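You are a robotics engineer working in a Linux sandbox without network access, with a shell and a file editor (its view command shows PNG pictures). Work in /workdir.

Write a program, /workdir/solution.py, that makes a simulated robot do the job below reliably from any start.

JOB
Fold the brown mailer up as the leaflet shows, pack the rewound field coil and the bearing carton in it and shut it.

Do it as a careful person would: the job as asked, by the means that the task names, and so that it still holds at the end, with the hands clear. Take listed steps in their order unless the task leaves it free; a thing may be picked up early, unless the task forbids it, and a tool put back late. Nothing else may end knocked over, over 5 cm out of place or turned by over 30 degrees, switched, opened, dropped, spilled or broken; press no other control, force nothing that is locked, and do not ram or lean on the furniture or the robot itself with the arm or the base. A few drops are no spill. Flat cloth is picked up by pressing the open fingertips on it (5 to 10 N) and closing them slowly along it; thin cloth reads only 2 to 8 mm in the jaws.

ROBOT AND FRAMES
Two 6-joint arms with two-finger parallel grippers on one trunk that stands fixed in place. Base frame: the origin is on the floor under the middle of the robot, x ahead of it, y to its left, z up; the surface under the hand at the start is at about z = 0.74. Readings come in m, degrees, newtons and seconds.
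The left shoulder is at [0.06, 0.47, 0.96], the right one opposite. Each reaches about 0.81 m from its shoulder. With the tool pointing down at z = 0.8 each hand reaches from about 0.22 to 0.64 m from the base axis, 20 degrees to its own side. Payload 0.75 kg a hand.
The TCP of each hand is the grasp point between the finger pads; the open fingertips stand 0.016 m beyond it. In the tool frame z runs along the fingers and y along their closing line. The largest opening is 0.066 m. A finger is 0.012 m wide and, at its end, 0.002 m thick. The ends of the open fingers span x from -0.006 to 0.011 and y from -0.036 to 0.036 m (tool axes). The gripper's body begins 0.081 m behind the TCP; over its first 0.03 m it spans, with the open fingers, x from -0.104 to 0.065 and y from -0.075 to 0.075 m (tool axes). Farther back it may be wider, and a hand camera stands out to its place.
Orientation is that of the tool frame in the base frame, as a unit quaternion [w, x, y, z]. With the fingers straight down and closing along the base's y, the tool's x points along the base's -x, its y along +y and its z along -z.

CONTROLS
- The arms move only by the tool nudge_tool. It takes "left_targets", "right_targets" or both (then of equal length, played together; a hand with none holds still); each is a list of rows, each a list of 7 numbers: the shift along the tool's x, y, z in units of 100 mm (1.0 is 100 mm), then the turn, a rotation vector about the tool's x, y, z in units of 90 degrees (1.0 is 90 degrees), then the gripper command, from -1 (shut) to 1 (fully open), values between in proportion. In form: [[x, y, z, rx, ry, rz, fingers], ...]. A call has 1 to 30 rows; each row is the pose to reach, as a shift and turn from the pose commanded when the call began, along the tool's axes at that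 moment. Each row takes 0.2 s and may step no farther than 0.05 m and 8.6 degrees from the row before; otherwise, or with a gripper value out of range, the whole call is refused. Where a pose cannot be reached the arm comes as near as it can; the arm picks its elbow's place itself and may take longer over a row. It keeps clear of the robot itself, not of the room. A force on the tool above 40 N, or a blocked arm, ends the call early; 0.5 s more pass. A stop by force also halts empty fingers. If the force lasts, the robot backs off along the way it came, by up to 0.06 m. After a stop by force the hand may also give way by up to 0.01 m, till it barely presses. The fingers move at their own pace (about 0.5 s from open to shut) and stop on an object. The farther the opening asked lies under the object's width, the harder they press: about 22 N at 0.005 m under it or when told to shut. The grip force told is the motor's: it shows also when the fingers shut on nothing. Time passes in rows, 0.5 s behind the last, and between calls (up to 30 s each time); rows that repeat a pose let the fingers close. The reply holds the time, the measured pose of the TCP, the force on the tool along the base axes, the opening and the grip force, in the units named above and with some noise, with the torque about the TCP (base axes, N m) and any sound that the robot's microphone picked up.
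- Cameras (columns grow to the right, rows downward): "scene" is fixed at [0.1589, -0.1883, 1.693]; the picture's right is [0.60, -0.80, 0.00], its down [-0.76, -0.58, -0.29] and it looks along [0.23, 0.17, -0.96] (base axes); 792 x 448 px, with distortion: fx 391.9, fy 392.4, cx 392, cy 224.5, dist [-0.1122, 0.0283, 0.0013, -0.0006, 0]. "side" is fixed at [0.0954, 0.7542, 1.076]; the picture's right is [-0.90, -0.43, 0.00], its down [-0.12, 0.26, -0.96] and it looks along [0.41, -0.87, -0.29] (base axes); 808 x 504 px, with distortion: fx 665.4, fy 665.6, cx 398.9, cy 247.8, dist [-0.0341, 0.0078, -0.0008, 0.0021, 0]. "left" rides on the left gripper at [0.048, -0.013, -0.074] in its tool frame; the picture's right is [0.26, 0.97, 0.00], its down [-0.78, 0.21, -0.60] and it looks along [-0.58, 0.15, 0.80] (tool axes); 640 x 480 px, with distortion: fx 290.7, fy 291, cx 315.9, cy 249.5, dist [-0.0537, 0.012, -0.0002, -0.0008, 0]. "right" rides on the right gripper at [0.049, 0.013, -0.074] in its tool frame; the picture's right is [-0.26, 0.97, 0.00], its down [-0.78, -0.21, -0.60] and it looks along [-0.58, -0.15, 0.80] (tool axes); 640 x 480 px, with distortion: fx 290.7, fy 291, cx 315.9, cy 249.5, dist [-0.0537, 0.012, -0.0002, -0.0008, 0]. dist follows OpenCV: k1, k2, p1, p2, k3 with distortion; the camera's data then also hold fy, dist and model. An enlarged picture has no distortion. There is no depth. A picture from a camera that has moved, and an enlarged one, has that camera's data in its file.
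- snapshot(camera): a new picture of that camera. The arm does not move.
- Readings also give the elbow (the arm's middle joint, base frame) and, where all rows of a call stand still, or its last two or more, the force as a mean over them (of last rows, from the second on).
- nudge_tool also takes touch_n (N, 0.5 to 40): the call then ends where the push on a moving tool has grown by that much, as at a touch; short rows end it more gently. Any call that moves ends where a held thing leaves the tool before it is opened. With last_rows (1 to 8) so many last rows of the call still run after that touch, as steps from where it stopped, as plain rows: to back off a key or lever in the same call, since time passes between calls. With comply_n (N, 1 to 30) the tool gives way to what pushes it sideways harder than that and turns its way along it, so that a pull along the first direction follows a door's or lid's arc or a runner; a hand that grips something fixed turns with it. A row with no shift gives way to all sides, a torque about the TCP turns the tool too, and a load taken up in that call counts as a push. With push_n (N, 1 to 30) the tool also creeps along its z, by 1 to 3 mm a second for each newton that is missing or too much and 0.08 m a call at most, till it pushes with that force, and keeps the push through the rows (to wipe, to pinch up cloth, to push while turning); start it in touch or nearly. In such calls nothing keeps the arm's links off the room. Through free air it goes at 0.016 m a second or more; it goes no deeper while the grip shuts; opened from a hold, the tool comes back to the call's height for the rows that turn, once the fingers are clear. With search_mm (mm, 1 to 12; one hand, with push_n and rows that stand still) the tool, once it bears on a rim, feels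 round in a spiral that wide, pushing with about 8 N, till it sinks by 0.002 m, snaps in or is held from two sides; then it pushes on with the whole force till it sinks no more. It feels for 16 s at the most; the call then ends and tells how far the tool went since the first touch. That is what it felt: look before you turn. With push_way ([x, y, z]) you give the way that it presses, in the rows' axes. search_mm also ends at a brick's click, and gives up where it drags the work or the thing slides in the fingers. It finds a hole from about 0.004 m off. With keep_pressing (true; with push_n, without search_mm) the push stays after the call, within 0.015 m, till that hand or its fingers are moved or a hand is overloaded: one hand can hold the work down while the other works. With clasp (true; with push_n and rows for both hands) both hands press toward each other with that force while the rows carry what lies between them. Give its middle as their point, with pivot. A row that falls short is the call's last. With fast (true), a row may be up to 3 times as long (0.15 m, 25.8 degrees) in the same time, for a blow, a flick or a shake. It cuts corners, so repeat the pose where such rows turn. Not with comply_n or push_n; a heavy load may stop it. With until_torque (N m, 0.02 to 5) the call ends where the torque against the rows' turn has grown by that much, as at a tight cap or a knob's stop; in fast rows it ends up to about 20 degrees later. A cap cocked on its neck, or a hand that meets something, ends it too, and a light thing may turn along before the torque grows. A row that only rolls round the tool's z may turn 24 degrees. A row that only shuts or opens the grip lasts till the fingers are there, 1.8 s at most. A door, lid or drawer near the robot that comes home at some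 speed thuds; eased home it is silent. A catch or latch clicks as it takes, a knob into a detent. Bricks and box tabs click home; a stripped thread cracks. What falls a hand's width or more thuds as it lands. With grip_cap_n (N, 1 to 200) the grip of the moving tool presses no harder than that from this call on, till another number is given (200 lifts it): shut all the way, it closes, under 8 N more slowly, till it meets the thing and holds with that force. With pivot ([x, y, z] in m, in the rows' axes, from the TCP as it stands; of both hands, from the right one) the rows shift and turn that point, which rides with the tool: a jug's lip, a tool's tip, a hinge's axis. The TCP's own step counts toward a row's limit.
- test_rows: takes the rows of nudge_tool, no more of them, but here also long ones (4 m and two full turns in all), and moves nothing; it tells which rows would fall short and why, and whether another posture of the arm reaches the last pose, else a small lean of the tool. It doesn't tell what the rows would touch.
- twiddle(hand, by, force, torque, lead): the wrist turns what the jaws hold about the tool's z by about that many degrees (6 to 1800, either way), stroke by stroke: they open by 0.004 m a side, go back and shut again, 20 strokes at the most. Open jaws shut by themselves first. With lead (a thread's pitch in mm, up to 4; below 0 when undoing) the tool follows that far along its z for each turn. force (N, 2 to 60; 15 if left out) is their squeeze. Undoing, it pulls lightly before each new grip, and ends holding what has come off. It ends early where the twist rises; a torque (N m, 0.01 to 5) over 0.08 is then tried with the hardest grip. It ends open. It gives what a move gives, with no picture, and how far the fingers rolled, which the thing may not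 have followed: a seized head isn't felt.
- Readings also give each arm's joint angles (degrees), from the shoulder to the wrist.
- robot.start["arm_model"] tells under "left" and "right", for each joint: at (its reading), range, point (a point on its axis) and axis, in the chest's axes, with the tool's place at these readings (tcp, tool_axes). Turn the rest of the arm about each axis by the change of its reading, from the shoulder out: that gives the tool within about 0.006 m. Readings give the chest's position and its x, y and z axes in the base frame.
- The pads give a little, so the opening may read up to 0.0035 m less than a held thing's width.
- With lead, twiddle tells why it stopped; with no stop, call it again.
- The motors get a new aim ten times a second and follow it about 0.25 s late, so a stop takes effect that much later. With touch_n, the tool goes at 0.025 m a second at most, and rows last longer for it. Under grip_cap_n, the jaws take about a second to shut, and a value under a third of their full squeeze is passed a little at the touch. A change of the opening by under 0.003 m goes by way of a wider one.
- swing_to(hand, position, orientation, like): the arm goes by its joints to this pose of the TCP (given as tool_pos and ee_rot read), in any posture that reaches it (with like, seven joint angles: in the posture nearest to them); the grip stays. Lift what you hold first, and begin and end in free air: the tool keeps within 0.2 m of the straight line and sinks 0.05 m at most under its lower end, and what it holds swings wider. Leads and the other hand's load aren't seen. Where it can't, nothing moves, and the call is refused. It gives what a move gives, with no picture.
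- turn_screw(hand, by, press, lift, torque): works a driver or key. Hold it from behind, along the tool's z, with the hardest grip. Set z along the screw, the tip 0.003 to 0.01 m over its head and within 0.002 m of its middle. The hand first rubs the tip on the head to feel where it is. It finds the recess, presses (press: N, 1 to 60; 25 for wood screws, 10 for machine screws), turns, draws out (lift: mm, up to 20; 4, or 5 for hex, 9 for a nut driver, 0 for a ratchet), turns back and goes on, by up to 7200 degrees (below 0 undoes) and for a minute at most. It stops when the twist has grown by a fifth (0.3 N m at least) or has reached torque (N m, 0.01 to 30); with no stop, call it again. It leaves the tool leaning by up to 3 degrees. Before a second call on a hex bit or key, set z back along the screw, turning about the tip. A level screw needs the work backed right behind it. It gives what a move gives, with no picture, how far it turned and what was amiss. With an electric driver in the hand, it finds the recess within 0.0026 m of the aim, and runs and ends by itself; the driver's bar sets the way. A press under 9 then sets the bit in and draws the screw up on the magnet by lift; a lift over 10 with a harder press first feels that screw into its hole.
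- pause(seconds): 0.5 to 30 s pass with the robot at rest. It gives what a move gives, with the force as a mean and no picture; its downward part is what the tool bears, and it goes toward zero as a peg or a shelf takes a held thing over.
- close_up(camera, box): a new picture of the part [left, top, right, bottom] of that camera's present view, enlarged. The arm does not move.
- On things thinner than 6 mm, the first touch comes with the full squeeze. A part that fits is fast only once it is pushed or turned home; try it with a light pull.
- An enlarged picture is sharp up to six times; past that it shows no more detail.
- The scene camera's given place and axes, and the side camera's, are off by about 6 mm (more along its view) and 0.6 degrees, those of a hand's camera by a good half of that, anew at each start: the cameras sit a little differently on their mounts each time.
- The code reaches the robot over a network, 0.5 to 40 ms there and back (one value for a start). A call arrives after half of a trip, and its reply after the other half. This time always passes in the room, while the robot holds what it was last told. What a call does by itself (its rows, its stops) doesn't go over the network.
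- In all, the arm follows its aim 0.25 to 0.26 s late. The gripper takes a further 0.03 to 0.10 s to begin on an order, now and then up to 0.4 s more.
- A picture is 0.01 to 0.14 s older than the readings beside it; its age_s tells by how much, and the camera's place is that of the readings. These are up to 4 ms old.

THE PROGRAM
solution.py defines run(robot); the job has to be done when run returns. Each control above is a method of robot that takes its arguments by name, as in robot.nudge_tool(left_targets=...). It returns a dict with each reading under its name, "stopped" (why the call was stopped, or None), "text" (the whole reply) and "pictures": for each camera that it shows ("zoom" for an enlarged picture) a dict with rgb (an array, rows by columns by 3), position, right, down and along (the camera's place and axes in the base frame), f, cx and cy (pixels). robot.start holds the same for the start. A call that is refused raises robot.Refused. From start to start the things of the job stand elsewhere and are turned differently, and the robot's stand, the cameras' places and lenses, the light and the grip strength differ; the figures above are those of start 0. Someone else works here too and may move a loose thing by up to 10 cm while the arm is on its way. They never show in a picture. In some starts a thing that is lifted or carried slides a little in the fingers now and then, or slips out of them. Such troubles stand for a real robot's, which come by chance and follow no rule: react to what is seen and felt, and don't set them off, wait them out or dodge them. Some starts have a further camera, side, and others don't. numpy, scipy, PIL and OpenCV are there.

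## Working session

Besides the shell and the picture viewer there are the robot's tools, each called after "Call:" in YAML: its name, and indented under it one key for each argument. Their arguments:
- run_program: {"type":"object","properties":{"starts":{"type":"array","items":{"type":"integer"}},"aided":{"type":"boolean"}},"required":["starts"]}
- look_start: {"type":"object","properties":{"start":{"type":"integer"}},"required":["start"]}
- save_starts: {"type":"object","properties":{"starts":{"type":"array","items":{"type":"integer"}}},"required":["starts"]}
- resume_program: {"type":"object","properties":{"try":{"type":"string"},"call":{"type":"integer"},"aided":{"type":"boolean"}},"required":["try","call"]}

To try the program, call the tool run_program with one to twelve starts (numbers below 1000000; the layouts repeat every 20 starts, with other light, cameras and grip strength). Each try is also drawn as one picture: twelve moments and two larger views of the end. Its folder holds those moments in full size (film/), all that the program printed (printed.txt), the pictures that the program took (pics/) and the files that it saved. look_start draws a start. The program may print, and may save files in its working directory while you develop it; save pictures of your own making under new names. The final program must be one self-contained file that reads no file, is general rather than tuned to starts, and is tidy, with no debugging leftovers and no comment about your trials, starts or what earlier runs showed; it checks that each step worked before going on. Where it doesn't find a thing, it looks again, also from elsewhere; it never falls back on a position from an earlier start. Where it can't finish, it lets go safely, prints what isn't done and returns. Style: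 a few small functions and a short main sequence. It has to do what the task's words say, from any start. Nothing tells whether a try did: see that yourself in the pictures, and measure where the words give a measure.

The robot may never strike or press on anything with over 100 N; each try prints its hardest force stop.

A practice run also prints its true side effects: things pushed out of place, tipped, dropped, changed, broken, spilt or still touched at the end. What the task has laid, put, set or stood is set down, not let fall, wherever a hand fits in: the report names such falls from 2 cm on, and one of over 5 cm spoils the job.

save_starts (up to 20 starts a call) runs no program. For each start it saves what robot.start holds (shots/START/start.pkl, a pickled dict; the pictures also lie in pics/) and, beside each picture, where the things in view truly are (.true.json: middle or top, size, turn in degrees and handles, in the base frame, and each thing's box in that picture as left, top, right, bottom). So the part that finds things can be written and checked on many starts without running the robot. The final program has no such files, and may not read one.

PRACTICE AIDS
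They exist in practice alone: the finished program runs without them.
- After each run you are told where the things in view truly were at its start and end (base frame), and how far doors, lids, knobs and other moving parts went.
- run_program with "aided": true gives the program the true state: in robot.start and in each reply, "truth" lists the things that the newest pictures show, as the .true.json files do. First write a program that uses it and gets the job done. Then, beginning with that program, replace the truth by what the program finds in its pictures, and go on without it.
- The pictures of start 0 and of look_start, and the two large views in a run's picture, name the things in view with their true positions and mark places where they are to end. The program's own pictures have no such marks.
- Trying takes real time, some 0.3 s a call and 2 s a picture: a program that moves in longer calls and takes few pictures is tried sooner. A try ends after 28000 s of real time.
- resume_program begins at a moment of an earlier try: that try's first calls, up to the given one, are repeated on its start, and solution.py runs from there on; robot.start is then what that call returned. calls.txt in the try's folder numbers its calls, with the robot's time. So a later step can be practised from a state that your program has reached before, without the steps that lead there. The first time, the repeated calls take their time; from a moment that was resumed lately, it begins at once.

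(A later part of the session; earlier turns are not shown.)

```bash
cd /workdir && cat src/e_close.py src/y_dev.py src/z_steps.py mk.py
```

```text
def grasps(arm, place, yaw, sides):
    """Poses that take a thing across its width, those first that keep the hand's body over the table's middle."""
    found = []
    for bearing in yaw + np.arange(0, 360, 360 / sides):
        R = about(Z, bearing) @ about(Y, -12) @ np.diag([1, -1, -1])
        pose = Pose(place + 5 * Z - R @ TIP, R, OPEN)
        body = pose.place + np.array([(-104, 0, -130), (65, 0, -60), (0, 76, -80), (0, -76, -80)]) @ R.T
        q = inverse(arm.side, *pose[:2], np.eye(6)[4] * 999)
        if abs(q[5]) < rad(165):
            found.append((max(abs(body[:, 0] - 420).max(), 150), bearing, pose))
    return [pose for *_, pose in sorted(found)]


def raised(pose, height):
    return pose._replace(place=pose.place + height * Z)


def pack(rig, box, place, yaw, sides, v):
    """Carry a thing from the table into the mailer."""
    arm = rig.right
    there = grasps(arm, place, yaw, sides)[0]
    rig.swing({arm: raised(there, 110)})
    rig.reach(arm, raised(there, 50), raised(there, 22), within=1.5)
    rig.move(arm, there, step=12)
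    rig.jaws(arm, 0)
    rig.move(arm, raised(there, 100)._replace(grip=0), step=25)

    def at(height, aside=0, grip=0):
        return box.pose(arm, (8, v + aside, CARD + 5 + height), 0, 0, 12, grip)
    rig.swing({arm: at(100, 190 - v)})
    rig.reach(arm, at(90), within=1.5)
    rig.move(arm, at(10), at(-1), step=15)
    loose = arm.opening + 8
    rig.jaws(arm, loose)
    rig.move(arm, at(30, grip=loose), at(110, grip=loose), at(130, 120, loose), step=30)
    retire(rig, arm)


def hold_front(rig, box, arm):
    """Pin the mailer down by its front wall, with the hand's body clear of the tuck and the wing."""
    v, lean = (18, 12) if box.fold(arm, "wing") > 30 else (56, 25)
    bear_down(rig, arm, pinch_front(rig, box, arm, v, 270, lean))


def crease_tuck(rig, box, arm, holder):
    """Take the tuck by its edge and bend it, only so far that it will still press on the front wall."""
    def at(tuck, grip=0, away=(0, 0, 0)):
        place, _ = box.spot(arm, (260, 66, 1.5), {"tuck": tuck})
        return box.pose(arm, place + away, 180, 90, box.folds["back"] + box.folds["lid"] + tuck, grip, skew=20)
    start = box.folds["tuck"]
    hold_front(rig, box, holder)
    rig.swing({arm: at(start, 50, (0, 110, 0))}, [arm])
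    rig.reach(arm, at(start, 50, (0, 40, 0)), at(start, 50), within=2.5)
    rig.jaws(arm, 0)
    rig.move(arm, *map(at, np.linspace(start, 118, 9)), *map(at, np.linspace(104, 60, 4)))
    rig.jaws(arm, 40)
    rig.move(arm, at(60, 40, (0, 110, 0)))
    let_go(rig, holder)
    retire(rig, arm, holder)


def fold_wing(rig, box, arm, holder):
    """Sweep a wing round with one finger and squeeze it on the lid, so that it springs back to square."""
    start = box.fold(arm, "wing")

    def at(wing, push=1, away=(0, 0, 0), slack=0):
        yielded = np.interp(wing - start, [0, 15, 45, 100], [0, 1, 1, .2])
        folds = {"back": box.folds["back"] + 3 * yielded, "lid": box.folds["lid"] + 9 * yielded}
        edge, inward = box.spot(arm, (181, 136, 0), folds | {"wing": wing})
        _, face = box.spot(arm, (181, 136, 0), folds | {"wing": max(wing, 45)})
        grip = min(80 * cos(wing / 2) + np.interp(wing, [90, 115], [14, 5]) + slack, OPEN)
        force = push * inward * moment(100, wing, start) / 40 * np.interp(wing, [95, 115], [1, 0])
        return box.pose(arm, edge - 14 * np.cross(face, Z) - slack * X / 2 + away, 90, 75, sum(folds.values()) - 90, grip, -1,
                        force, yaw=np.interp(wing, [40, 105, 180], [20, -35, 0]))
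    hold_front(rig, box, holder)
    rig.swing({arm: at(start, 0, (20, 70, 20), 10)}, [arm])
    rig.move(arm, at(start, 0, (18, 30, 0), 10), at(start, 0, (12, 0, 0), 10), free=True)
    for part in np.array_split(np.linspace(start, 170, 20), 7):
        rig.move(arm, *map(at, part))
    rig.move(arm, *[at(170, 0, slack=-12)] * 2)
    if arm is rig.right:  # folded farther, this wing leaves room for a finger behind the tuck
        rig.wait(15)
    rig.move(arm, *[at(a, 0, slack=10) for a in np.linspace(160, 90, 7)], at(90, 0, (0, 70, 20), 10))
    let_go(rig, holder)
    retire(rig, arm, holder)


def shut_lid(rig, box):
    """One hand takes the tuck by its edge and leads it in behind the front wall; the other presses the lid home."""
    left, right, (back, lid0, tuck0) = rig.left, rig.right, (box.folds[part] for part in ("back", "lid", "tuck"))

    def folds(lid):
        return {"back": min(back + (lid - lid0) / 2, 90), "lid": lid}

    def on_tuck(lid, tuck, grip=0, aside=0, force=(0, 0, 0)):
        place, _ = box.spot(right, (269, 67 + aside, 1.5), folds(lid) | {"tuck": tuck})
        return box.pose(right, place, 180, 90, sum(folds(lid).values()) + tuck, grip, force=force, skew=-22)

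    def on_lid(lid, press=2, away=(0, 0, 0)):
        place, inward = box.spot(left, (178, 0, 0), folds(lid))
        return box.pose(left, place + away, 90, 12, force=press * (inward - Z) / 2)

    def both(*stages):
        rig.steer({right: [on_tuck(lid, tuck, force=np.array([1.8, 0, .8]) * (tuck - 65) / 50) for lid, tuck in stages],
                   left: [on_lid(lid + (tuck - 65) / 20, 1 + (tuck - 65) / 16) for lid, tuck in stages]}, step=20)
    rig.swing({right: on_tuck(lid0, tuck0, 36, 120)}, [right])
    rig.reach(right, on_tuck(lid0, tuck0, 36, 45), on_tuck(lid0, tuck0, 36), within=2)
    rig.jaws(right, 0)
    rig.move(right, *[on_tuck(lid, tuck0, force=(-.5, 0, -2.5)) for lid in (lid0 + 6, 15, 25)], step=8)
    rig.steer({right: [on_tuck(lid, tuck0 + 8, force=(0, 0, -1.5)) for lid in (34, 42, 50)]})
    box.origin[:2] += (right.actual().place - right.aim().place)[:2]
    rig.swing({left: on_lid(50, 0, (10, 80, 70))})
    rig.reach(left, on_lid(50, 0, (8, 0, 35)), on_lid(50, 0, (4, 0, 7)), within=2)
    rig.move(left, on_lid(50), step=4)
    both(*[(50, tuck) for tuck in (73, 80, 87, 94)])
    both((50, 100), (51, 106), (52, 112))
    both((56, 112), (60, 112), (63, 110))
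    rig.move(right, on_tuck(63, 102))
    rig.jaws(right, 8)
    rig.steer({left: [on_lid(66)]})
    rig.move(right, on_tuck(63, 102, 8, 30), raised(on_tuck(63, 102, 8, 120), 40))
    rig.steer({left: [on_lid(75, 3), on_lid(83, 3)]}, step=4)
    rig.move(left, on_lid(92, 8), step=4)
    rig.wait(15)
    back_off(rig, left, (0, 0, 8))
    back_off(rig, left, (0, 0, 80))
    retire(rig, left, right)
    rig.wait(20)


import pickle, base64, zlib, traceback
LONG={'front':'front wall','back':'back wall','lid':'lid','tuck':'tuck flap','wing':'lid wing','outer':'outer wall','top':'wall top','inner':'inner wall'}
def longname(n):
    if n=='floor': return 'brown mailer'
    w=n.split(' ',1); return 'brown mailer '+(LONG[n] if len(w)==1 else w[0]+' '+LONG.get(w[1],w[1]))
SHORT={n:''.join(w[0] for w in n.split()) if ' ' in n else n[0].upper() for n in PANELS}
class Spy:
    def __init__(s,robot,n=0): s.r=robot; s.n=n; s.start=robot.start; s.Refused=robot.Refused; s.truth={}; s.now={}; s.log=[]; s.note(robot.start); s.rig=None; s.box=None
    def note(s,r):
        s.t=r['t']
        if r.get('truth'): s.now={t['name']:t for t in r['truth']}; s.truth.update(s.now)
    def __getattr__(s,k):
        def call(**kw):
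            r=getattr(s.r,k)(**kw); s.n+=1; s.note(r) if 't' in r else None
            s.log.append((s.n,k,kw,{a:b for a,b in r.items() if a!='pictures'}))
            for a in r.get('text','').split('\n'):
                if any(w in a for w in('sound','hear','click','thud','microph')): print('SOUND',s.n,a)
            if r.get('stopped') or any('reach' in a for a in r): print('STOP',s.n,r.get('stopped'),[a for a in r if 'reach' in a])
            if VERBOSE and k in('nudge_tool','pause'):
                out=''
                for arm in (s.rig.left,s.rig.right):
                    if arm.name+'_targets' in kw:
                        arm.read(r); p,R=arm.actual()[:2]; M=about(Z,s.box.heading); tip=M.T@(p+R@TIP-s.box.origin); e=M.T@(p-arm.aim()[0])
                        out+=f" {arm.name[0].upper()}{len(kw[arm.name+'_targets'])} tip({tip[0]:.0f},{tip[1]:.0f},{tip[2]:.1f}) e({e[0]:.1f},{e[1]:.1f},{e[2]:.1f}) op{arm.opening:.1f}"
                st=s.state()
                print(f"{s.n} t{s.t:.0f}{out} | {st if st!=getattr(s,'_',None) else ''}" if False else f"{s.n} t{s.t:.0f}{out} | {s.diff()}")
            return r
        return call
    def items(s):
        d={SHORT[n]:round(s.now[longname(n)]['now']) for n in PANELS if n!='floor' and longname(n) in s.now}
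        m=s.now.get('brown mailer')
        if m: d['at']=f"({m['centre'][0]*1000:.0f},{m['centre'][1]*1000:.0f},{m['centre'][2]*1000-741:.0f},h{(m['yaw']+270)%360-180:.0f},t{m['tilt']:.0f})"
        return d
    def state(s): return ' '.join(f'{k}={v}' for k,v in s.items().items() if v!=0)
    def diff(s):
        d=s.items(); old=s.__dict__.setdefault('old',{}); out=' '.join(f'{k}={v}' for k,v in d.items() if old.get(k,0)!=v); old.update(d); return out
def true_look(rig,box,picture=True):
    spy=rig.robot; seen=dict(spy.now)
    if picture and not hasattr(type(spy.r),'shot'):
        for c in ('right','scene'): spy.snapshot(camera=c); seen.update(spy.now)
    spy.now=seen
    for n in PANELS:
        if n!='floor' and longname(n) in spy.truth and (longname(n) in seen or n.split()[-1] in('lid','tuck','wing')): box.folds[n]=float(spy.truth[longname(n)]['now'])
    m=spy.truth['brown mailer']; free=[n for n in ('front','back','left outer','right outer') if longname(n) not in seen]
    x0=np.r_[np.array(m['centre'][:2])*1000,(m['yaw']+270)%360-180,[box.folds[n] for n in free]]
    mid={n:np.r_[(np.min(P[3],0)+np.max(P[3],0))/2,1.5] for n,P in PANELS.items()}
    def res(x):
        box.origin,box.heading=np.r_[x[:2],740],x[2]; box.folds.update(zip(free,x[3:])); F=box.frames()
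        return np.concatenate([(F[n][0]@mid[n]+F[n][1]-1000*np.array(seen[longname(n)]['centre']))*(1 if n.split()[-1] in('floor','front','back','outer','top','inner') else .4) for n in PANELS if longname(n) in seen]+[(x-x0)*([.3,.3,1]+[.01]*len(free))])
    res(least_squares(res,x0,loss='soft_l1').x)
    for n in free: box.folds[n]=(box.folds[n]+180)%360-180
    if free and picture and VERBOSE and not hasattr(type(spy.r),'shot'): print('inferred',{n:round(box.folds[n]) for n in free})
def dump(rig,box,name):
    state=dict(n=rig.robot.n,box=box.__dict__,left=rig.left.__dict__,right=rig.right.__dict__,truth=rig.robot.truth,now=rig.robot.now,rig={k:v for k,v in rig.__dict__.items() if k not in('robot','reply','left','right')})
    return pickle.dumps(state)
def revive(robot,blob):
    spy=Spy(robot); rig=Rig(spy); box=Mailer((0,0,740),0); spy.rig,spy.box=rig,box
    if blob:
        st=pickle.loads(blob); spy.n=st['n']; spy.truth=st['truth']; spy.now=st['now']; box.__dict__.update(st['box']); rig.left.__dict__.update(st['left']); rig.right.__dict__.update(st['right']); rig.__dict__.update(st['rig'])
    return rig,box
VERBOSE=1; OPT={}

SIDE={}
def zoom(rig,box,cam,P,r):
    if hasattr(type(rig.robot.r),'shot'): return
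    if cam not in SIDE: SIDE[cam]=rig.robot.snapshot(camera=cam)['pictures'][cam]
    c=SIDE[cam]; X=box.origin+about(Z,box.heading)@np.array(P,float)-1000*np.array(c['position']); z=X@c['along']; x=X@c['right']/z*c['f']+c['cx']; y=X@c['down']/z*c['f']+c['cy']; k=r*c['f']/z
    H,W=c['rgb'].shape[:2]; rig.robot.close_up(camera=cam,box=[int(max(0,x-k*W/H)),int(max(0,y-k)),int(min(W,x+k*W/H)),int(min(H,y+k))])
def warm(rig,box):
    if not hasattr(type(rig.robot.r),'shot'): rig.left.offset=rad([-1.6,0.51,-0.66,3.6,-0.21,1.78]); rig.right.offset=rad([-0.11,-0.13,0.37,0.46,-0.49,-2.74])
    if box.folds['back']==0 and hasattr(type(rig.robot.r),'shot'): rig.swing({rig.left:rig.left.aim()._replace(place=np.array([300,270,1040.]))})
    retire(rig,rig.left,rig.right)
    for d in ([60,-60,-50],[-30,-30,30],[0,0,0]): rig.swing({a:home(a)._replace(place=home(a).place+np.multiply(d,[1,a.side,1])) for a in (rig.left,rig.right)})
look=true_look
def s_drag(rig,box): look(rig,box); drag(rig,box,np.array([337,45,740.]),0)
def step(f,*a): return lambda rig,box:(look(rig,box),f(rig,box,*a))
def until(f,done,*a,n=4):
    def go(rig,box):
        for _ in range(n):
            look(rig,box)
            if done(box): return
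            f(rig,box,*a)
        raise Trouble('not done')
    return go
STEPS=[('warm',warm),('drag',s_drag),('drag2',s_drag),('front',until(start_front,lambda b:b.folds['front']>6)),('front2',until(fold_front,lambda b:b.folds['front']>70,n=2)),('back',until(start_back,lambda b:b.folds['back']>40,n=2)),('back2',until(fold_back,lambda b:b.folds['back']>84,n=3))]

def sided(f,side): return lambda rig,box:(look(rig,box),f(rig,box,*(rig.left,rig.right)[::side]))
STEPS+=[('earsL',sided(fold_ears,1)),('earsR',sided(fold_ears,-1)),('square',step(square_back)),('curlL',sided(start_side,1)),('sideL',sided(fold_side,1)),('curlR',sided(start_side,-1)),('sideR',sided(fold_side,-1))]
def s_pack(name,sides,v):
    def go(rig,box):
        look(rig,box); t=rig.robot.truth[name]; pack(rig,box,np.r_[np.array(t['centre'][:2])*1000,740],t['yaw'],sides,v); look(rig,box)
        for n in ('rewound field coil','bearing carton'): t=rig.robot.truth[n]; print(n,np.round(about(Z,-box.heading)@(np.array(t['centre'])*1000-box.origin)),t['yaw'])
    return go
STEPS+=[('coil',s_pack('rewound field coil',2,-28)),('carton',s_pack('bearing carton',4,28)),('crease',sided(crease_tuck,-1)),('wingL',sided(fold_wing,1)),('wingR',sided(fold_wing,-1)),('lid',step(shut_lid))]
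"""python3 mk.py first last [try]: dev build; with try, embed that try's checkpoint before `first`"""
import sys,glob,pickle,base64,zlib,os
src=''.join(open(f).read() for f in sorted(glob.glob('/workdir/src/*.py')) if 'x_main' not in f)
G={}; exec(src,G); names=[n for n,_ in G['STEPS']]; a,b=names.index(sys.argv[1]),names.index(sys.argv[2]); blob=None
if len(sys.argv)>3:
    d=glob.glob(f'/workdir/runs/{sys.argv[3]}*')[0]; blob=open(f'{d}/ck_{(sys.argv+[names[a-1]])[4]}.pkl','rb').read(); print('resume',os.path.basename(d),'call',pickle.loads(blob)['n'])
src+=f'''
BLOB={base64.b64encode(zlib.compress(blob)) if blob else None!r}
def run(robot):
    rig,box=revive(robot,BLOB and zlib.decompress(base64.b64decode(BLOB))); rig.robot.diff()
    try:
        for n,f in STEPS[{a}:{b+1}]:
            f(rig,box); print('==',n,rig.robot.n,rig.robot.state()); open(f'ck_{{n}}.pkl','wb').write(dump(rig,box,n))
    except Exception: print(traceback.format_exc(limit=-3))
    pickle.dump(rig.robot.log,open('log.pkl','wb'))
    print('\\n'*PAD)
PAD=0
'''
open('/workdir/solution.py','w').write(src)
```

```bash
cd /workdir && cat vis0.py && cat tmp/fing.py && cat tmp/cal.py && cat tmp/cal2.py | head -80
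```

```text
import numpy as np, cv2
from scipy.spatial.transform import Rotation as Rot
from scipy.ndimage import map_coordinates
HALF=[(286.5,0),(286.5,57),(284.9,65),(280.4,71.5),(274,76),(266,77.5),(229,77.5),(229,82.7),(222.5,82.7),(203.5,136),(169,136),(153,125),(138,112),(128.5,99.5),(124.5,90),(123,82.7),(119.6,82.7),(119.6,90.5),(118,90.5),(116,116.7),(101,142),(63.5,142),(59.6,139),(59.6,92),(58,96),(58,157),(54,157),(54,163),(51,224.2),(40,224.2),(39,226.5),(19,226.5),(18,224.2),(0,224.2)]
FRONT=[(-u,v) for u,v in HALF[17:-1]][::-1]+[(-119.6,11),(-114,9.6),(-110,5.6),(-108.6,0)]
def outline():
    h=HALF+FRONT; P=np.array(h+[(u,-v) for u,v in h[::-1][1:-1]],float)
    L=[P]
    for a in (1,-1):
        for b in (1,-1):
            s=np.array([(17.8,84.4),(17.8,89),(41.7,89),(41.7,84.4)])*[a,b]
            L.append(s if a*b>0 else s[::-1])
    pts=[];nor=[]
    for P in L:
        for a,b in zip(P,np.roll(P,-1,0)):
            d=np.linalg.norm(b-a)
            if d<6: continue
            n=max(1,int((d-3)/4)); t=(b-a)/d
            for k in range(n): pts.append(a+t*(1.5+(d-3)*(k+.5)/n)); nor.append([t[1],-t[0]])
    return np.c_[pts,np.full(len(pts),3.)]/1000,np.c_[nor,np.zeros(len(pts))]
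def project(c,X):
    x=X[...,0]/X[...,2]; y=X[...,1]/X[...,2]
    if 'dist' in c:
        k1,k2,p1,p2,k3=c['dist']; r=np.minimum(x*x+y*y,3); f=1+k1*r+k2*r*r+k3*r**3
        x,y=x*f+2*p1*x*y+p2*(r+2*x*x),y*f+p1*(r+2*y*y)+2*p2*x*y
    return np.stack([x*c['f']+c['cx'],y*c.get('fy',c['f'])+c['cy']],-1)
def cam(c): 
    R=np.stack([c['right'],c['down'],c['along']],1); u,_,v=np.linalg.svd(R); return np.array(c['position']),u@v
def feat(c):
    im=c['rgb'].astype('f4'); s=im.sum(2)
    dark=cv2.dilate(cv2.morphologyEx((s<0.45*np.percentile(s,80)).astype('u1'),cv2.MORPH_OPEN,np.ones((5,5))),np.ones((7,7)))
    f=(im[...,0]-im[...,1])/(cv2.GaussianBlur(cv2.dilate(s,np.ones((5,5))),(0,0),3)+20)
    return cv2.GaussianBlur(f,(0,0),0.7),dark
def fit(c,R,t,draw=None):
    """R,t: blank in camera frame"""
    f,dark=feat(c); P,N=outline(); H,W=f.shape
    R0,t0=R.copy(),t.copy()
    for rng,wid in ((30,6),(30,6),(20,4),(12,3),(8,2),(5,1),(3,1),(3,1),(2.5,1)):
        X=P@R.T+t; ok=X[:,2]>0.03; x=project(c,X); tn=project(c,(P+np.cross([0,0,1],N)*1e-3)@R.T+t)-x
        n=np.stack([tn[:,1],-tn[:,0]],1); n/=np.linalg.norm(n,axis=1)[:,None]; n*=np.sign(((project(c,(P+N*1e-3)@R.T+t)-x)*n).sum(1))[:,None]
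        ok&=(x[:,0]>3)&(x[:,0]<W-4)&(x[:,1]>3)&(x[:,1]<H-4)
        d=np.arange(-rng,rng+.1,.5); S=x[:,None]+n[:,None]*d[None,:,None]
        smp=lambda im,S,o=1: map_coordinates(im,[S[...,1],S[...,0]],order=o,mode='nearest')
        g=cv2.GaussianBlur(f,(0,0),wid/2) if wid>1 else f
        G=smp(g,S-n[:,None]*wid)-smp(g,S+n[:,None]*wid); D=(smp(dark,S+n[:,None]*wid,0)>0)|(smp(dark,S,0)>0); G[D]=0
        k=np.argmax(G*np.exp(-0.5*(d/rng)**2),1); i=np.arange(len(k)); m=G[i,k]; ok&=(m>0.012)&(k>0)&(k<len(d)-1)
        k=np.clip(k,1,len(d)-2); a,b=G[i,k-1],G[i,k+1]; ok&=(a>0)&(b>0)&(smp(dark,x,0)==0); off=d[k]+.5*np.clip(.5*(a-b)/(a+b-2*m-1e-9),-1,1)
        tg=x+n*off[:,None]
        for it in range(6):
            X=P[ok]@R.T+t; x0=project(c,X); e=((tg[ok]-x0)*n[ok]).sum(1)
            J=np.stack([((project(c,X+dd*1e-5)-x0)*n[ok]).sum(1)/1e-5 for dd in [np.cross(v,X) for v in np.eye(3)]+list(np.eye(3))],1)
            w=1/(1+(e/(rng/6))**2)**2; pr=np.diag([1/0.07**2]*3+[1/0.008**2]*3)*(rng/3)**2
            cur=np.r_[Rot.from_matrix(R@R0.T).as_rotvec(),t-R@R0.T@t0]
            A=J.T@(J*w[:,None]); s=np.linalg.solve(A+pr,J.T@(w*e)-pr@cur); dR=Rot.from_rotvec(s[:3]).as_matrix(); R=dR@R; t=dR@t+s[3:]
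    if draw:
        im=cv2.resize(c['rgb'][...,::-1],None,fx=2,fy=2)
        for p,o in zip(project(c,P@R.T+t),ok):
            if abs(p).max()<1e4: cv2.circle(im,(int(p[0]*2+1),int(p[1]*2+1)),2,(0,255,0) if o else (0,0,255),-1)
        cv2.imwrite(draw,im)
    return R,t,(np.abs(e)<1).sum(),np.median(np.abs(e)),np.linalg.inv(A+pr)*0.25,(P[ok],N[ok],e,X[:,2])
import pickle,numpy as np,sys
sys.path.insert(0,'.')
from kin import *; from lib0 import quat; from vis0 import *
from scipy.optimize import least_squares
from scipy.sparse import lil_matrix
np.set_printoptions(precision=2,suppress=True,linewidth=190)
def pts(g,op):
    xa,xb,y0,z0,t,a1,a2,b1,b2=g; P=[];Q=[]
    for s in (1,-1):
        A=np.array([xa,op/2+y0,z0]);B=np.array([xb,op/2+y0,z0]);C=np.array([xb,op/2+y0+t,z0])
        for f in np.linspace(.2,.8,6): P.append((A+(B-A)*f)*[1,s,1]); Q.append((B-A)*[1,s,1]*s)
        for d in np.linspace(3,40,10): P.append((A+d*np.array([a1,a2,-1]))*[1,s,1]); Q.append(-np.array([a1,a2,-1])*[1,s,1]*s)
        for d in np.linspace(3,30,10): P.append((C+d*np.array([b1,b2,-1]))*[1,s,1]); Q.append(np.array([b1,b2,-1])*[1,s,1]*s)
    return np.array(P)/1000,np.array(Q)/np.linalg.norm(Q,axis=1)[:,None]/1000
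D=[]
for i in range(20):
    s=pickle.load(open(f'shots/{i}/start.pkl','rb'))
    for h in ('left','right'):
        c=s['pictures'][h]; p,C=cam(c); R=quat(s[h+'_ee_rot']).as_matrix(); D.append(dict(c=c,p=R.T@(p-s[h+'_tool_pos']),C=R.T@C,op=s[h+'_opening']*1000,h=h,i=i))
for h in ('left','right'):
    print(h,np.mean([d['p'] for d in D if d['h']==h],0)*1000,np.std([d['p'] for d in D if d['h']==h],0)*1000,np.mean([d['C'] for d in D if d['h']==h],0).round(4).tolist(),np.mean([d['op'] for d in D if d['h']==h]))
def view(d,m,P): return project(d['c'],(P-d['p']-m[:3]/1000)@(d['C']@Rot.from_rotvec(np.radians(m[3:])).as_matrix()))
g=np.array([-3,7,0,16,1.2,-.3,.09,.3,.44]); Ms=np.zeros((40,6))
for rng in (30,20,10,4,3):
    obs=[]
    for d,m in zip(D,Ms):
        P,Q=pts(g,65.9); x=view(d,m,P); t=view(d,m,P+Q)-x; n=np.stack([t[:,1],-t[:,0]],1); n/=np.linalg.norm(n,axis=1)[:,None]
        if d is D[0] and rng==30: print(x[[0,6,16]],n[[0,6,16]])
        f=np.log(cv2.GaussianBlur(d['c']['rgb'].astype('f4').mean(2),(0,0),0.6)+(20 if rng>5 else 300)); k=np.arange(-rng,rng+.1,.25)
        S=x[:,None]+n[:,None]*k[None,:,None]; sm=lambda S: map_coordinates(f,[S[...,1],S[...,0]],order=1,mode='nearest')
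        G=sm(S+n[:,None])-sm(S-n[:,None]); j=G.argmax(1); obs.append((x+n*k[j][:,None],n,G.max(1)>0.02))
    def res(v):
        P,_=pts(v[:9],65.9); M=v[9:].reshape(40,6)
        return np.concatenate([np.r_[((view(d,m,P)-o[0])*o[1]).sum(1)*o[2],m/np.array([2.5]*3+[.25]*3)*0.5] for d,m,o in zip(D,M,obs)])
    sp=lil_matrix((58*40,249)); sp[:,:9]=1
    for i in range(40): sp[58*i:58*i+58,9+6*i:15+6*i]=1
    r=least_squares(res,np.r_[g,Ms.ravel()],jac_sparsity=sp,loss='cauchy',f_scale=max(rng/4,1),x_scale='jac',max_nfev=40); g=r.x[:9]; Ms=r.x[9:].reshape(40,6)
    print(rng,np.round(g,3).tolist(),np.median(abs(r.fun)))
print(Ms[:8]); print(Ms.mean(0),Ms.std(0)); print(np.median(abs(r.fun.reshape(40,58)),1))
for k in (0,1): print(D[k]['C']@Ms[k,3:])
import pickle,numpy as np,sys
sys.path.insert(0,'.')
from kin import *; from lib0 import quat
from scipy.spatial.transform import Rotation as Rot
np.set_printoptions(precision=2,suppress=True,linewidth=190)
am,T,log,pics=pickle.load(open('runs/005_start0/cal.pkl','rb'))
D=pickle.load(open('tmp/pnp.pkl','rb'))
def sk(v): return np.array([[0,-v[2],v[1]],[v[2],0,-v[0]],[-v[1],v[0],0]])
for H in ('left','right'):
  for use in (['cam','const'],['cam','joint'],['cam','const','joint'],['cam','const','joint','grav'],['cam','const','joint','back'],['cam','const','lin'],['cam','const','joint','lin'],['cam','const','joint','grav','back']):
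    A=[];y=[]
    for h,k,q,p,C,pt,Ct,n,e,cov in D:
        if h!=H or n<100: continue
        tp,R=fk(h,q); tp=np.array(log[k][1][h+'_tool_pos']); J=jac(h,q); tt=pt+Ct@C.T@(tp-p)
        y.append(np.r_[(tt-tp)*1000,Rot.from_matrix(Ct@C.T).as_rotvec()*100])
        S=np.diag([1000]*3+[100]*3); d=np.pi/180
        dq=np.sign(q-rdq(log[k-1][1],h))
        _,_,o,a=chain(h,q); g=np.array([np.cross(a[j],tp-0.1*R[:,2]-o[j])[2] for j in range(6)])
        B={'cam':np.block([[R*1e-3,sk(p-tp)@R*d],[np.zeros((3,3)),R*d]]),'const':np.diag([1e-3]*3+[d]*3),'joint':J*d,'grav':(J*g/0.3*d)[:,1:5],'back':J*dq*d,
           'lin':np.hstack([np.diag([1e-3]*3+[d]*3)*x/0.1 for x in tp-[0.35,0,0.85]])}
        A.append(S@np.hstack([B[u] for u in use]))
    A=np.array(A);y=np.array(y); a=A.reshape(-1,A.shape[2]); x=np.linalg.solve(a.T@a+0.003*np.eye(a.shape[1]),a.T@y.ravel()); r=y-A@x
    print(H,use,'res mm',r[:,:3].std(0),'deg',r[:,3:].std(0)*0.573)
    if 'lin' not in use: print('     ',x)
import pickle,numpy as np,sys
sys.path.insert(0,'.')
from kin import *; from lib0 import quat
from scipy.spatial.transform import Rotation as Rot
from scipy.optimize import least_squares
np.set_printoptions(precision=2,suppress=True,linewidth=190)
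am,T,log,pics=pickle.load(open('runs/005_start0/cal.pkl','rb'))
D=pickle.load(open('tmp/pnp.pkl','rb'))
for H in ('left','right'):
    O=[]
    for h,k,q,p,C,pt,Ct,n,e,cov in D:
        if h!=H or n<100: continue
        tp,R=fk(h,q); O.append((q,R.T@(p-tp),R.T@C,pt,Ct))
    mp=np.mean([o[1] for o in O],0); mC=Rot.from_matrix([o[2] for o in O]).mean().as_matrix()
    def res(x):
        r=[]
        for q,_,_,pt,Ct in O:
            tp,R=fk(H,q+np.radians(x[:6])); r.append(np.r_[(tp+R@(mp+x[6:9]/1000)-pt)*1000,Rot.from_matrix(R@mC@Rot.from_rotvec(np.radians(x[9:])).as_matrix()@Ct.T).as_rotvec()*200])
        return np.r_[np.ravel(r),x[9:]/0.3*0.5]
    r=least_squares(res,np.zeros(12)); print(H,mp*1000,r.x,r.fun[:-3].reshape(-1,6).std(0))
```

```bash
cd /workdir && ls runs | tr '\n' ' ' && ls shots/0 shots/0/pics && ls runs/037_start0 runs/037_start0/pics | head -40 && du -sh runs && cat mont.py
```

```text
002_start0 003_start0 004_start0 005_start0 006_start0 007_start0 008_start0 009_start0 010_start0 011_start0 012_start0 013_start0 014_start0 015_start0 016_start0 017_start0 018_start0 019_start0 020_start0 021_start0 022_start0 023_start0 024_start0 025_start0 026_start0 027_start0 028_start0 029_start0 030_start0 031_start0 032_start0 033_start0 034_start0 035_start0 036_start0 037_start0 038_start0 039_start0 040_start0 041_start0 042_start0 043_start0 044_start0 045_start0 046_start0 047_start0 shots/0:
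pics
start.pkl

shots/0/pics:
000_left.json
000_left.png
000_left.true.json
000_right.json
000_right.png
000_right.true.json
000_scene.json
000_scene.png
000_scene.true.json
000_side.json
000_side.png
000_side.true.json
runs/037_start0:
calls.txt
ck_carton.pkl
ck_coil.pkl
ck_crease.pkl
ck_wings.pkl
film
film.png
log.pkl
pics
printed.txt
solution.py

runs/037_start0/pics:
291_right.json
291_right.png
292_scene.json
292_scene.png
306_right.json
306_right.png
307_scene.json
307_scene.png
308_right.json
308_right.png
309_scene.json
309_scene.png
327_right.json
327_right.png
328_scene.json
328_scene.png
329_right.json
329_right.png
330_scene.json
330_scene.png
352_right.json
352_right.png
353_scene.json
353_scene.png
364_right.json
364_right.png
416M	runs
import sys,cv2,numpy as np
def mont(files,out,cols=2,w=800,crop=None,label=True):
    ims=[]
    for f in files:
        im=cv2.imread(f) if isinstance(f,str) else f
        if crop: im=im[crop[1]:crop[3],crop[0]:crop[2]]
        im=cv2.resize(im,(w,int(im.shape[0]*w/im.shape[1])),interpolation=cv2.INTER_AREA if w<im.shape[1] else cv2.INTER_CUBIC)
        if label and isinstance(f,str): cv2.putText(im,f.split('/')[-1][:-4],(4,16),0,0.55,(0,255,255),1,cv2.LINE_AA)
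        ims.append(im)
    h=max(i.shape[0] for i in ims)
    ims=[np.pad(i,((0,h-i.shape[0]),(0,0),(0,0))) for i in ims]
    while len(ims)%cols: ims.append(ims[0]*0)
    cv2.imwrite(out,np.vstack([np.hstack(ims[k:k+cols]) for k in range(0,len(ims),cols)]))
if __name__=='__main__':
    mont(sys.argv[3:],'tmp/a.png',int(sys.argv[1]),int(sys.argv[2]))
```

```bash
cd /workdir && python3 mont.py 4 480 $(for i in $(seq 0 19); do echo shots/$i/pics/000_scene.png; done) && ls runs/*/pics/*right.png | wc -l && for d in runs/0[2-4]*; do echo -n "$d: "; ls $d/pics 2>/dev/null | grep -c right.png; done | tr '\n' ' '
```

```text
85
runs/020_start0: 0 runs/021_start0: 0 runs/022_start0: 0 runs/023_start0: 0 runs/024_start0: 0 runs/025_start0: 1 runs/026_start0: 0 runs/027_start0: 1 runs/028_start0: 0 runs/029_start0: 0 runs/030_start0: 2 runs/031_start0: 4 runs/032_start0: 3 runs/033_start0: 7 runs/034_start0: 1 runs/035_start0: 3 runs/036_start0: 1 runs/037_start0: 7 runs/038_start0: 1 runs/039_start0: 4 runs/040_start0: 4 runs/041_start0: 1 runs/042_start0: 1 runs/043_start0: 1 runs/044_start0: 1 runs/045_start0: 1 runs/046_start0: 1 runs/047_start0: 2 
```

View /workdir/tmp/a.png

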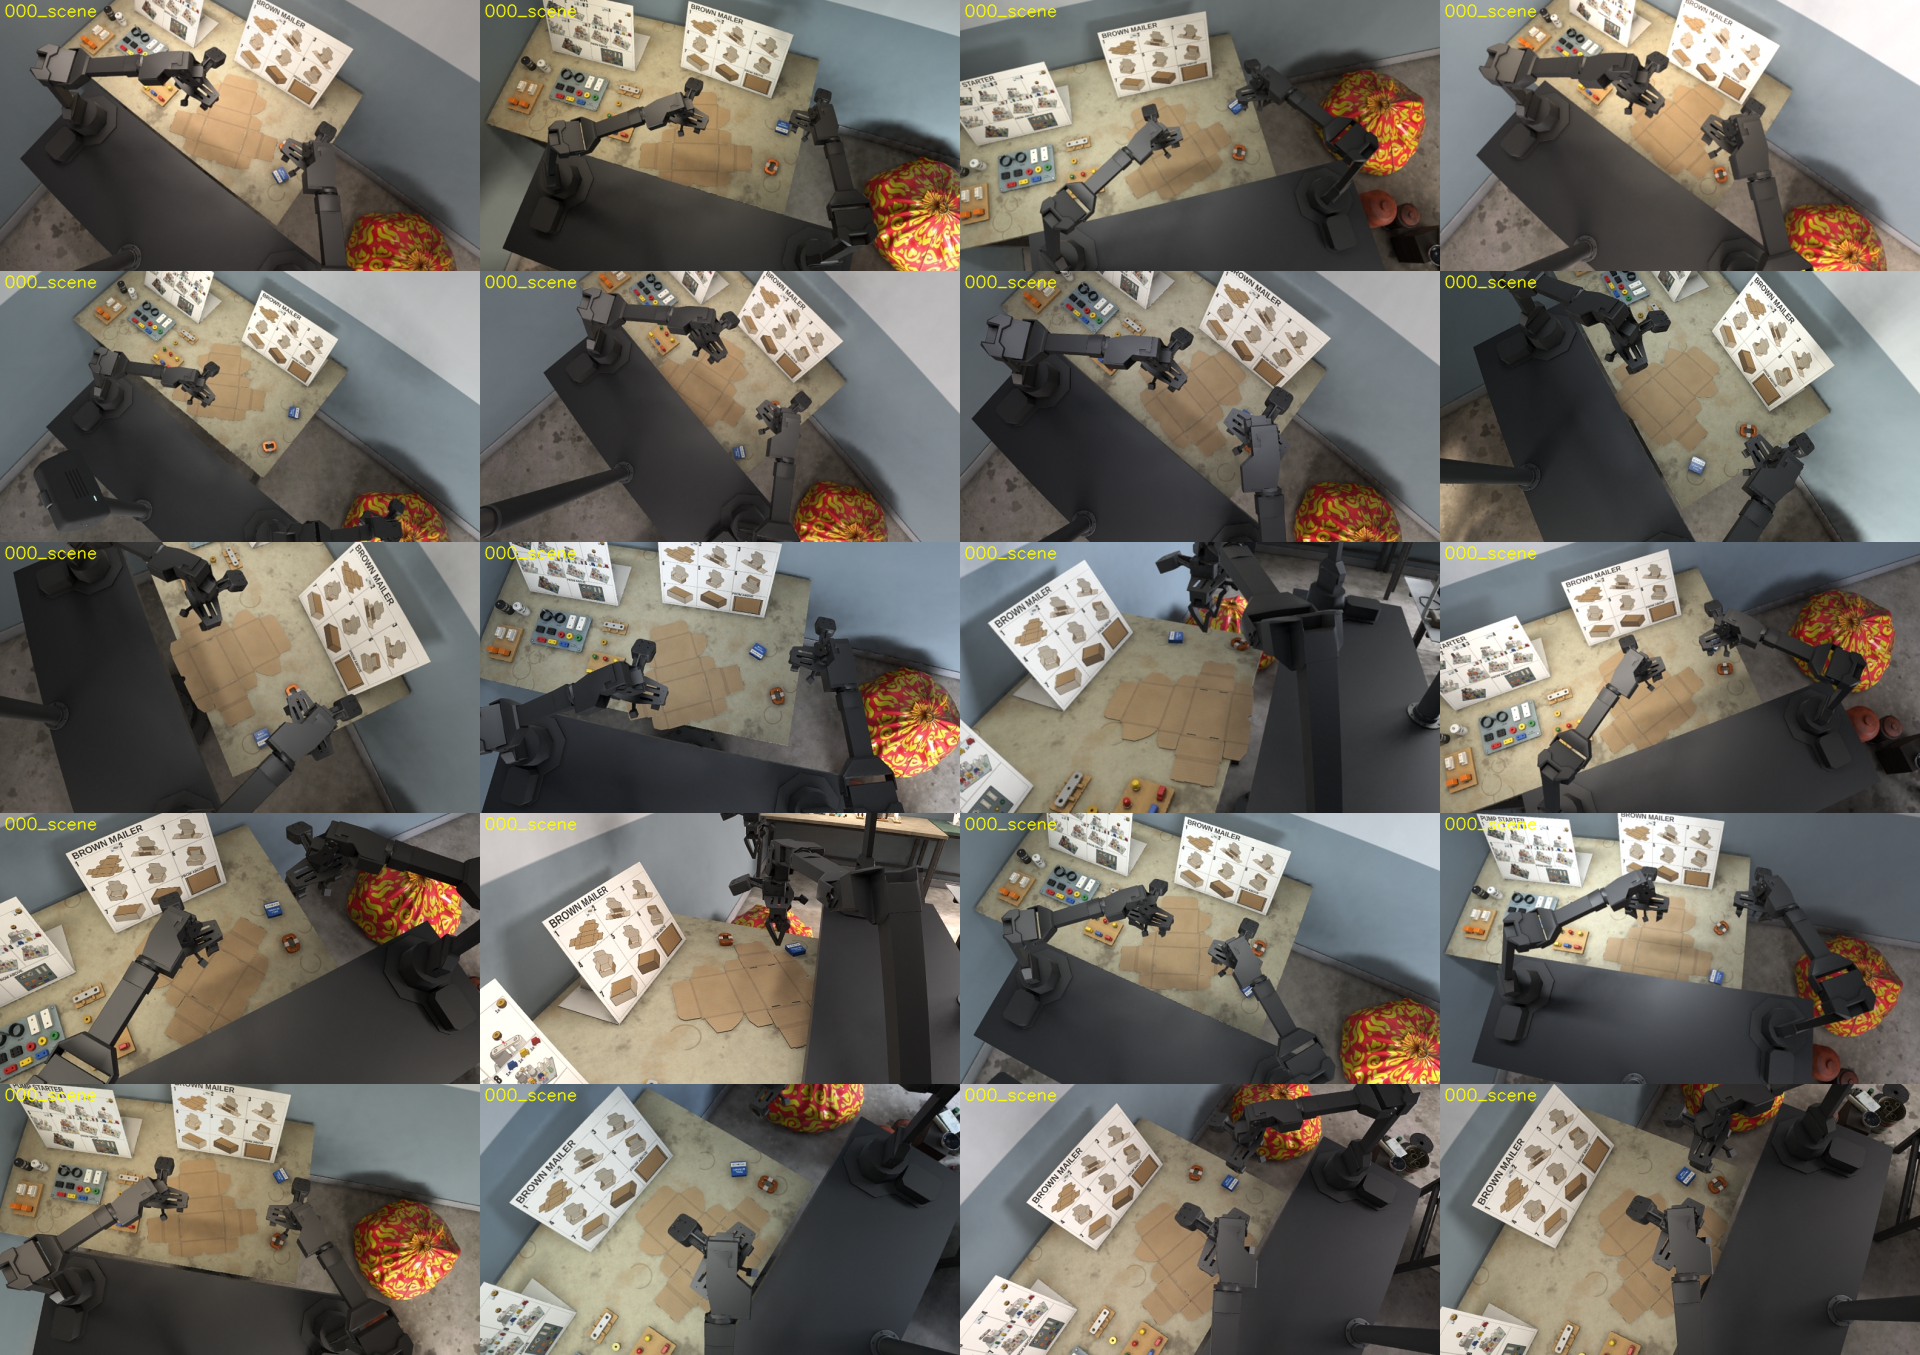

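```bash
cd /workdir && python3 mont.py 4 480 $(ls runs/025_start0/pics/*right.png runs/027_start0/pics/*right.png runs/030_start0/pics/*right.png runs/031_start0/pics/*right.png runs/033_start0/pics/*right.png | awk 'NR<=4||NR%2==0' | head -10) $(ls runs/037_start0/pics/*right.png | head -4) $(ls runs/047_start0/pics/*right.png)
```

```text
(no output)
```

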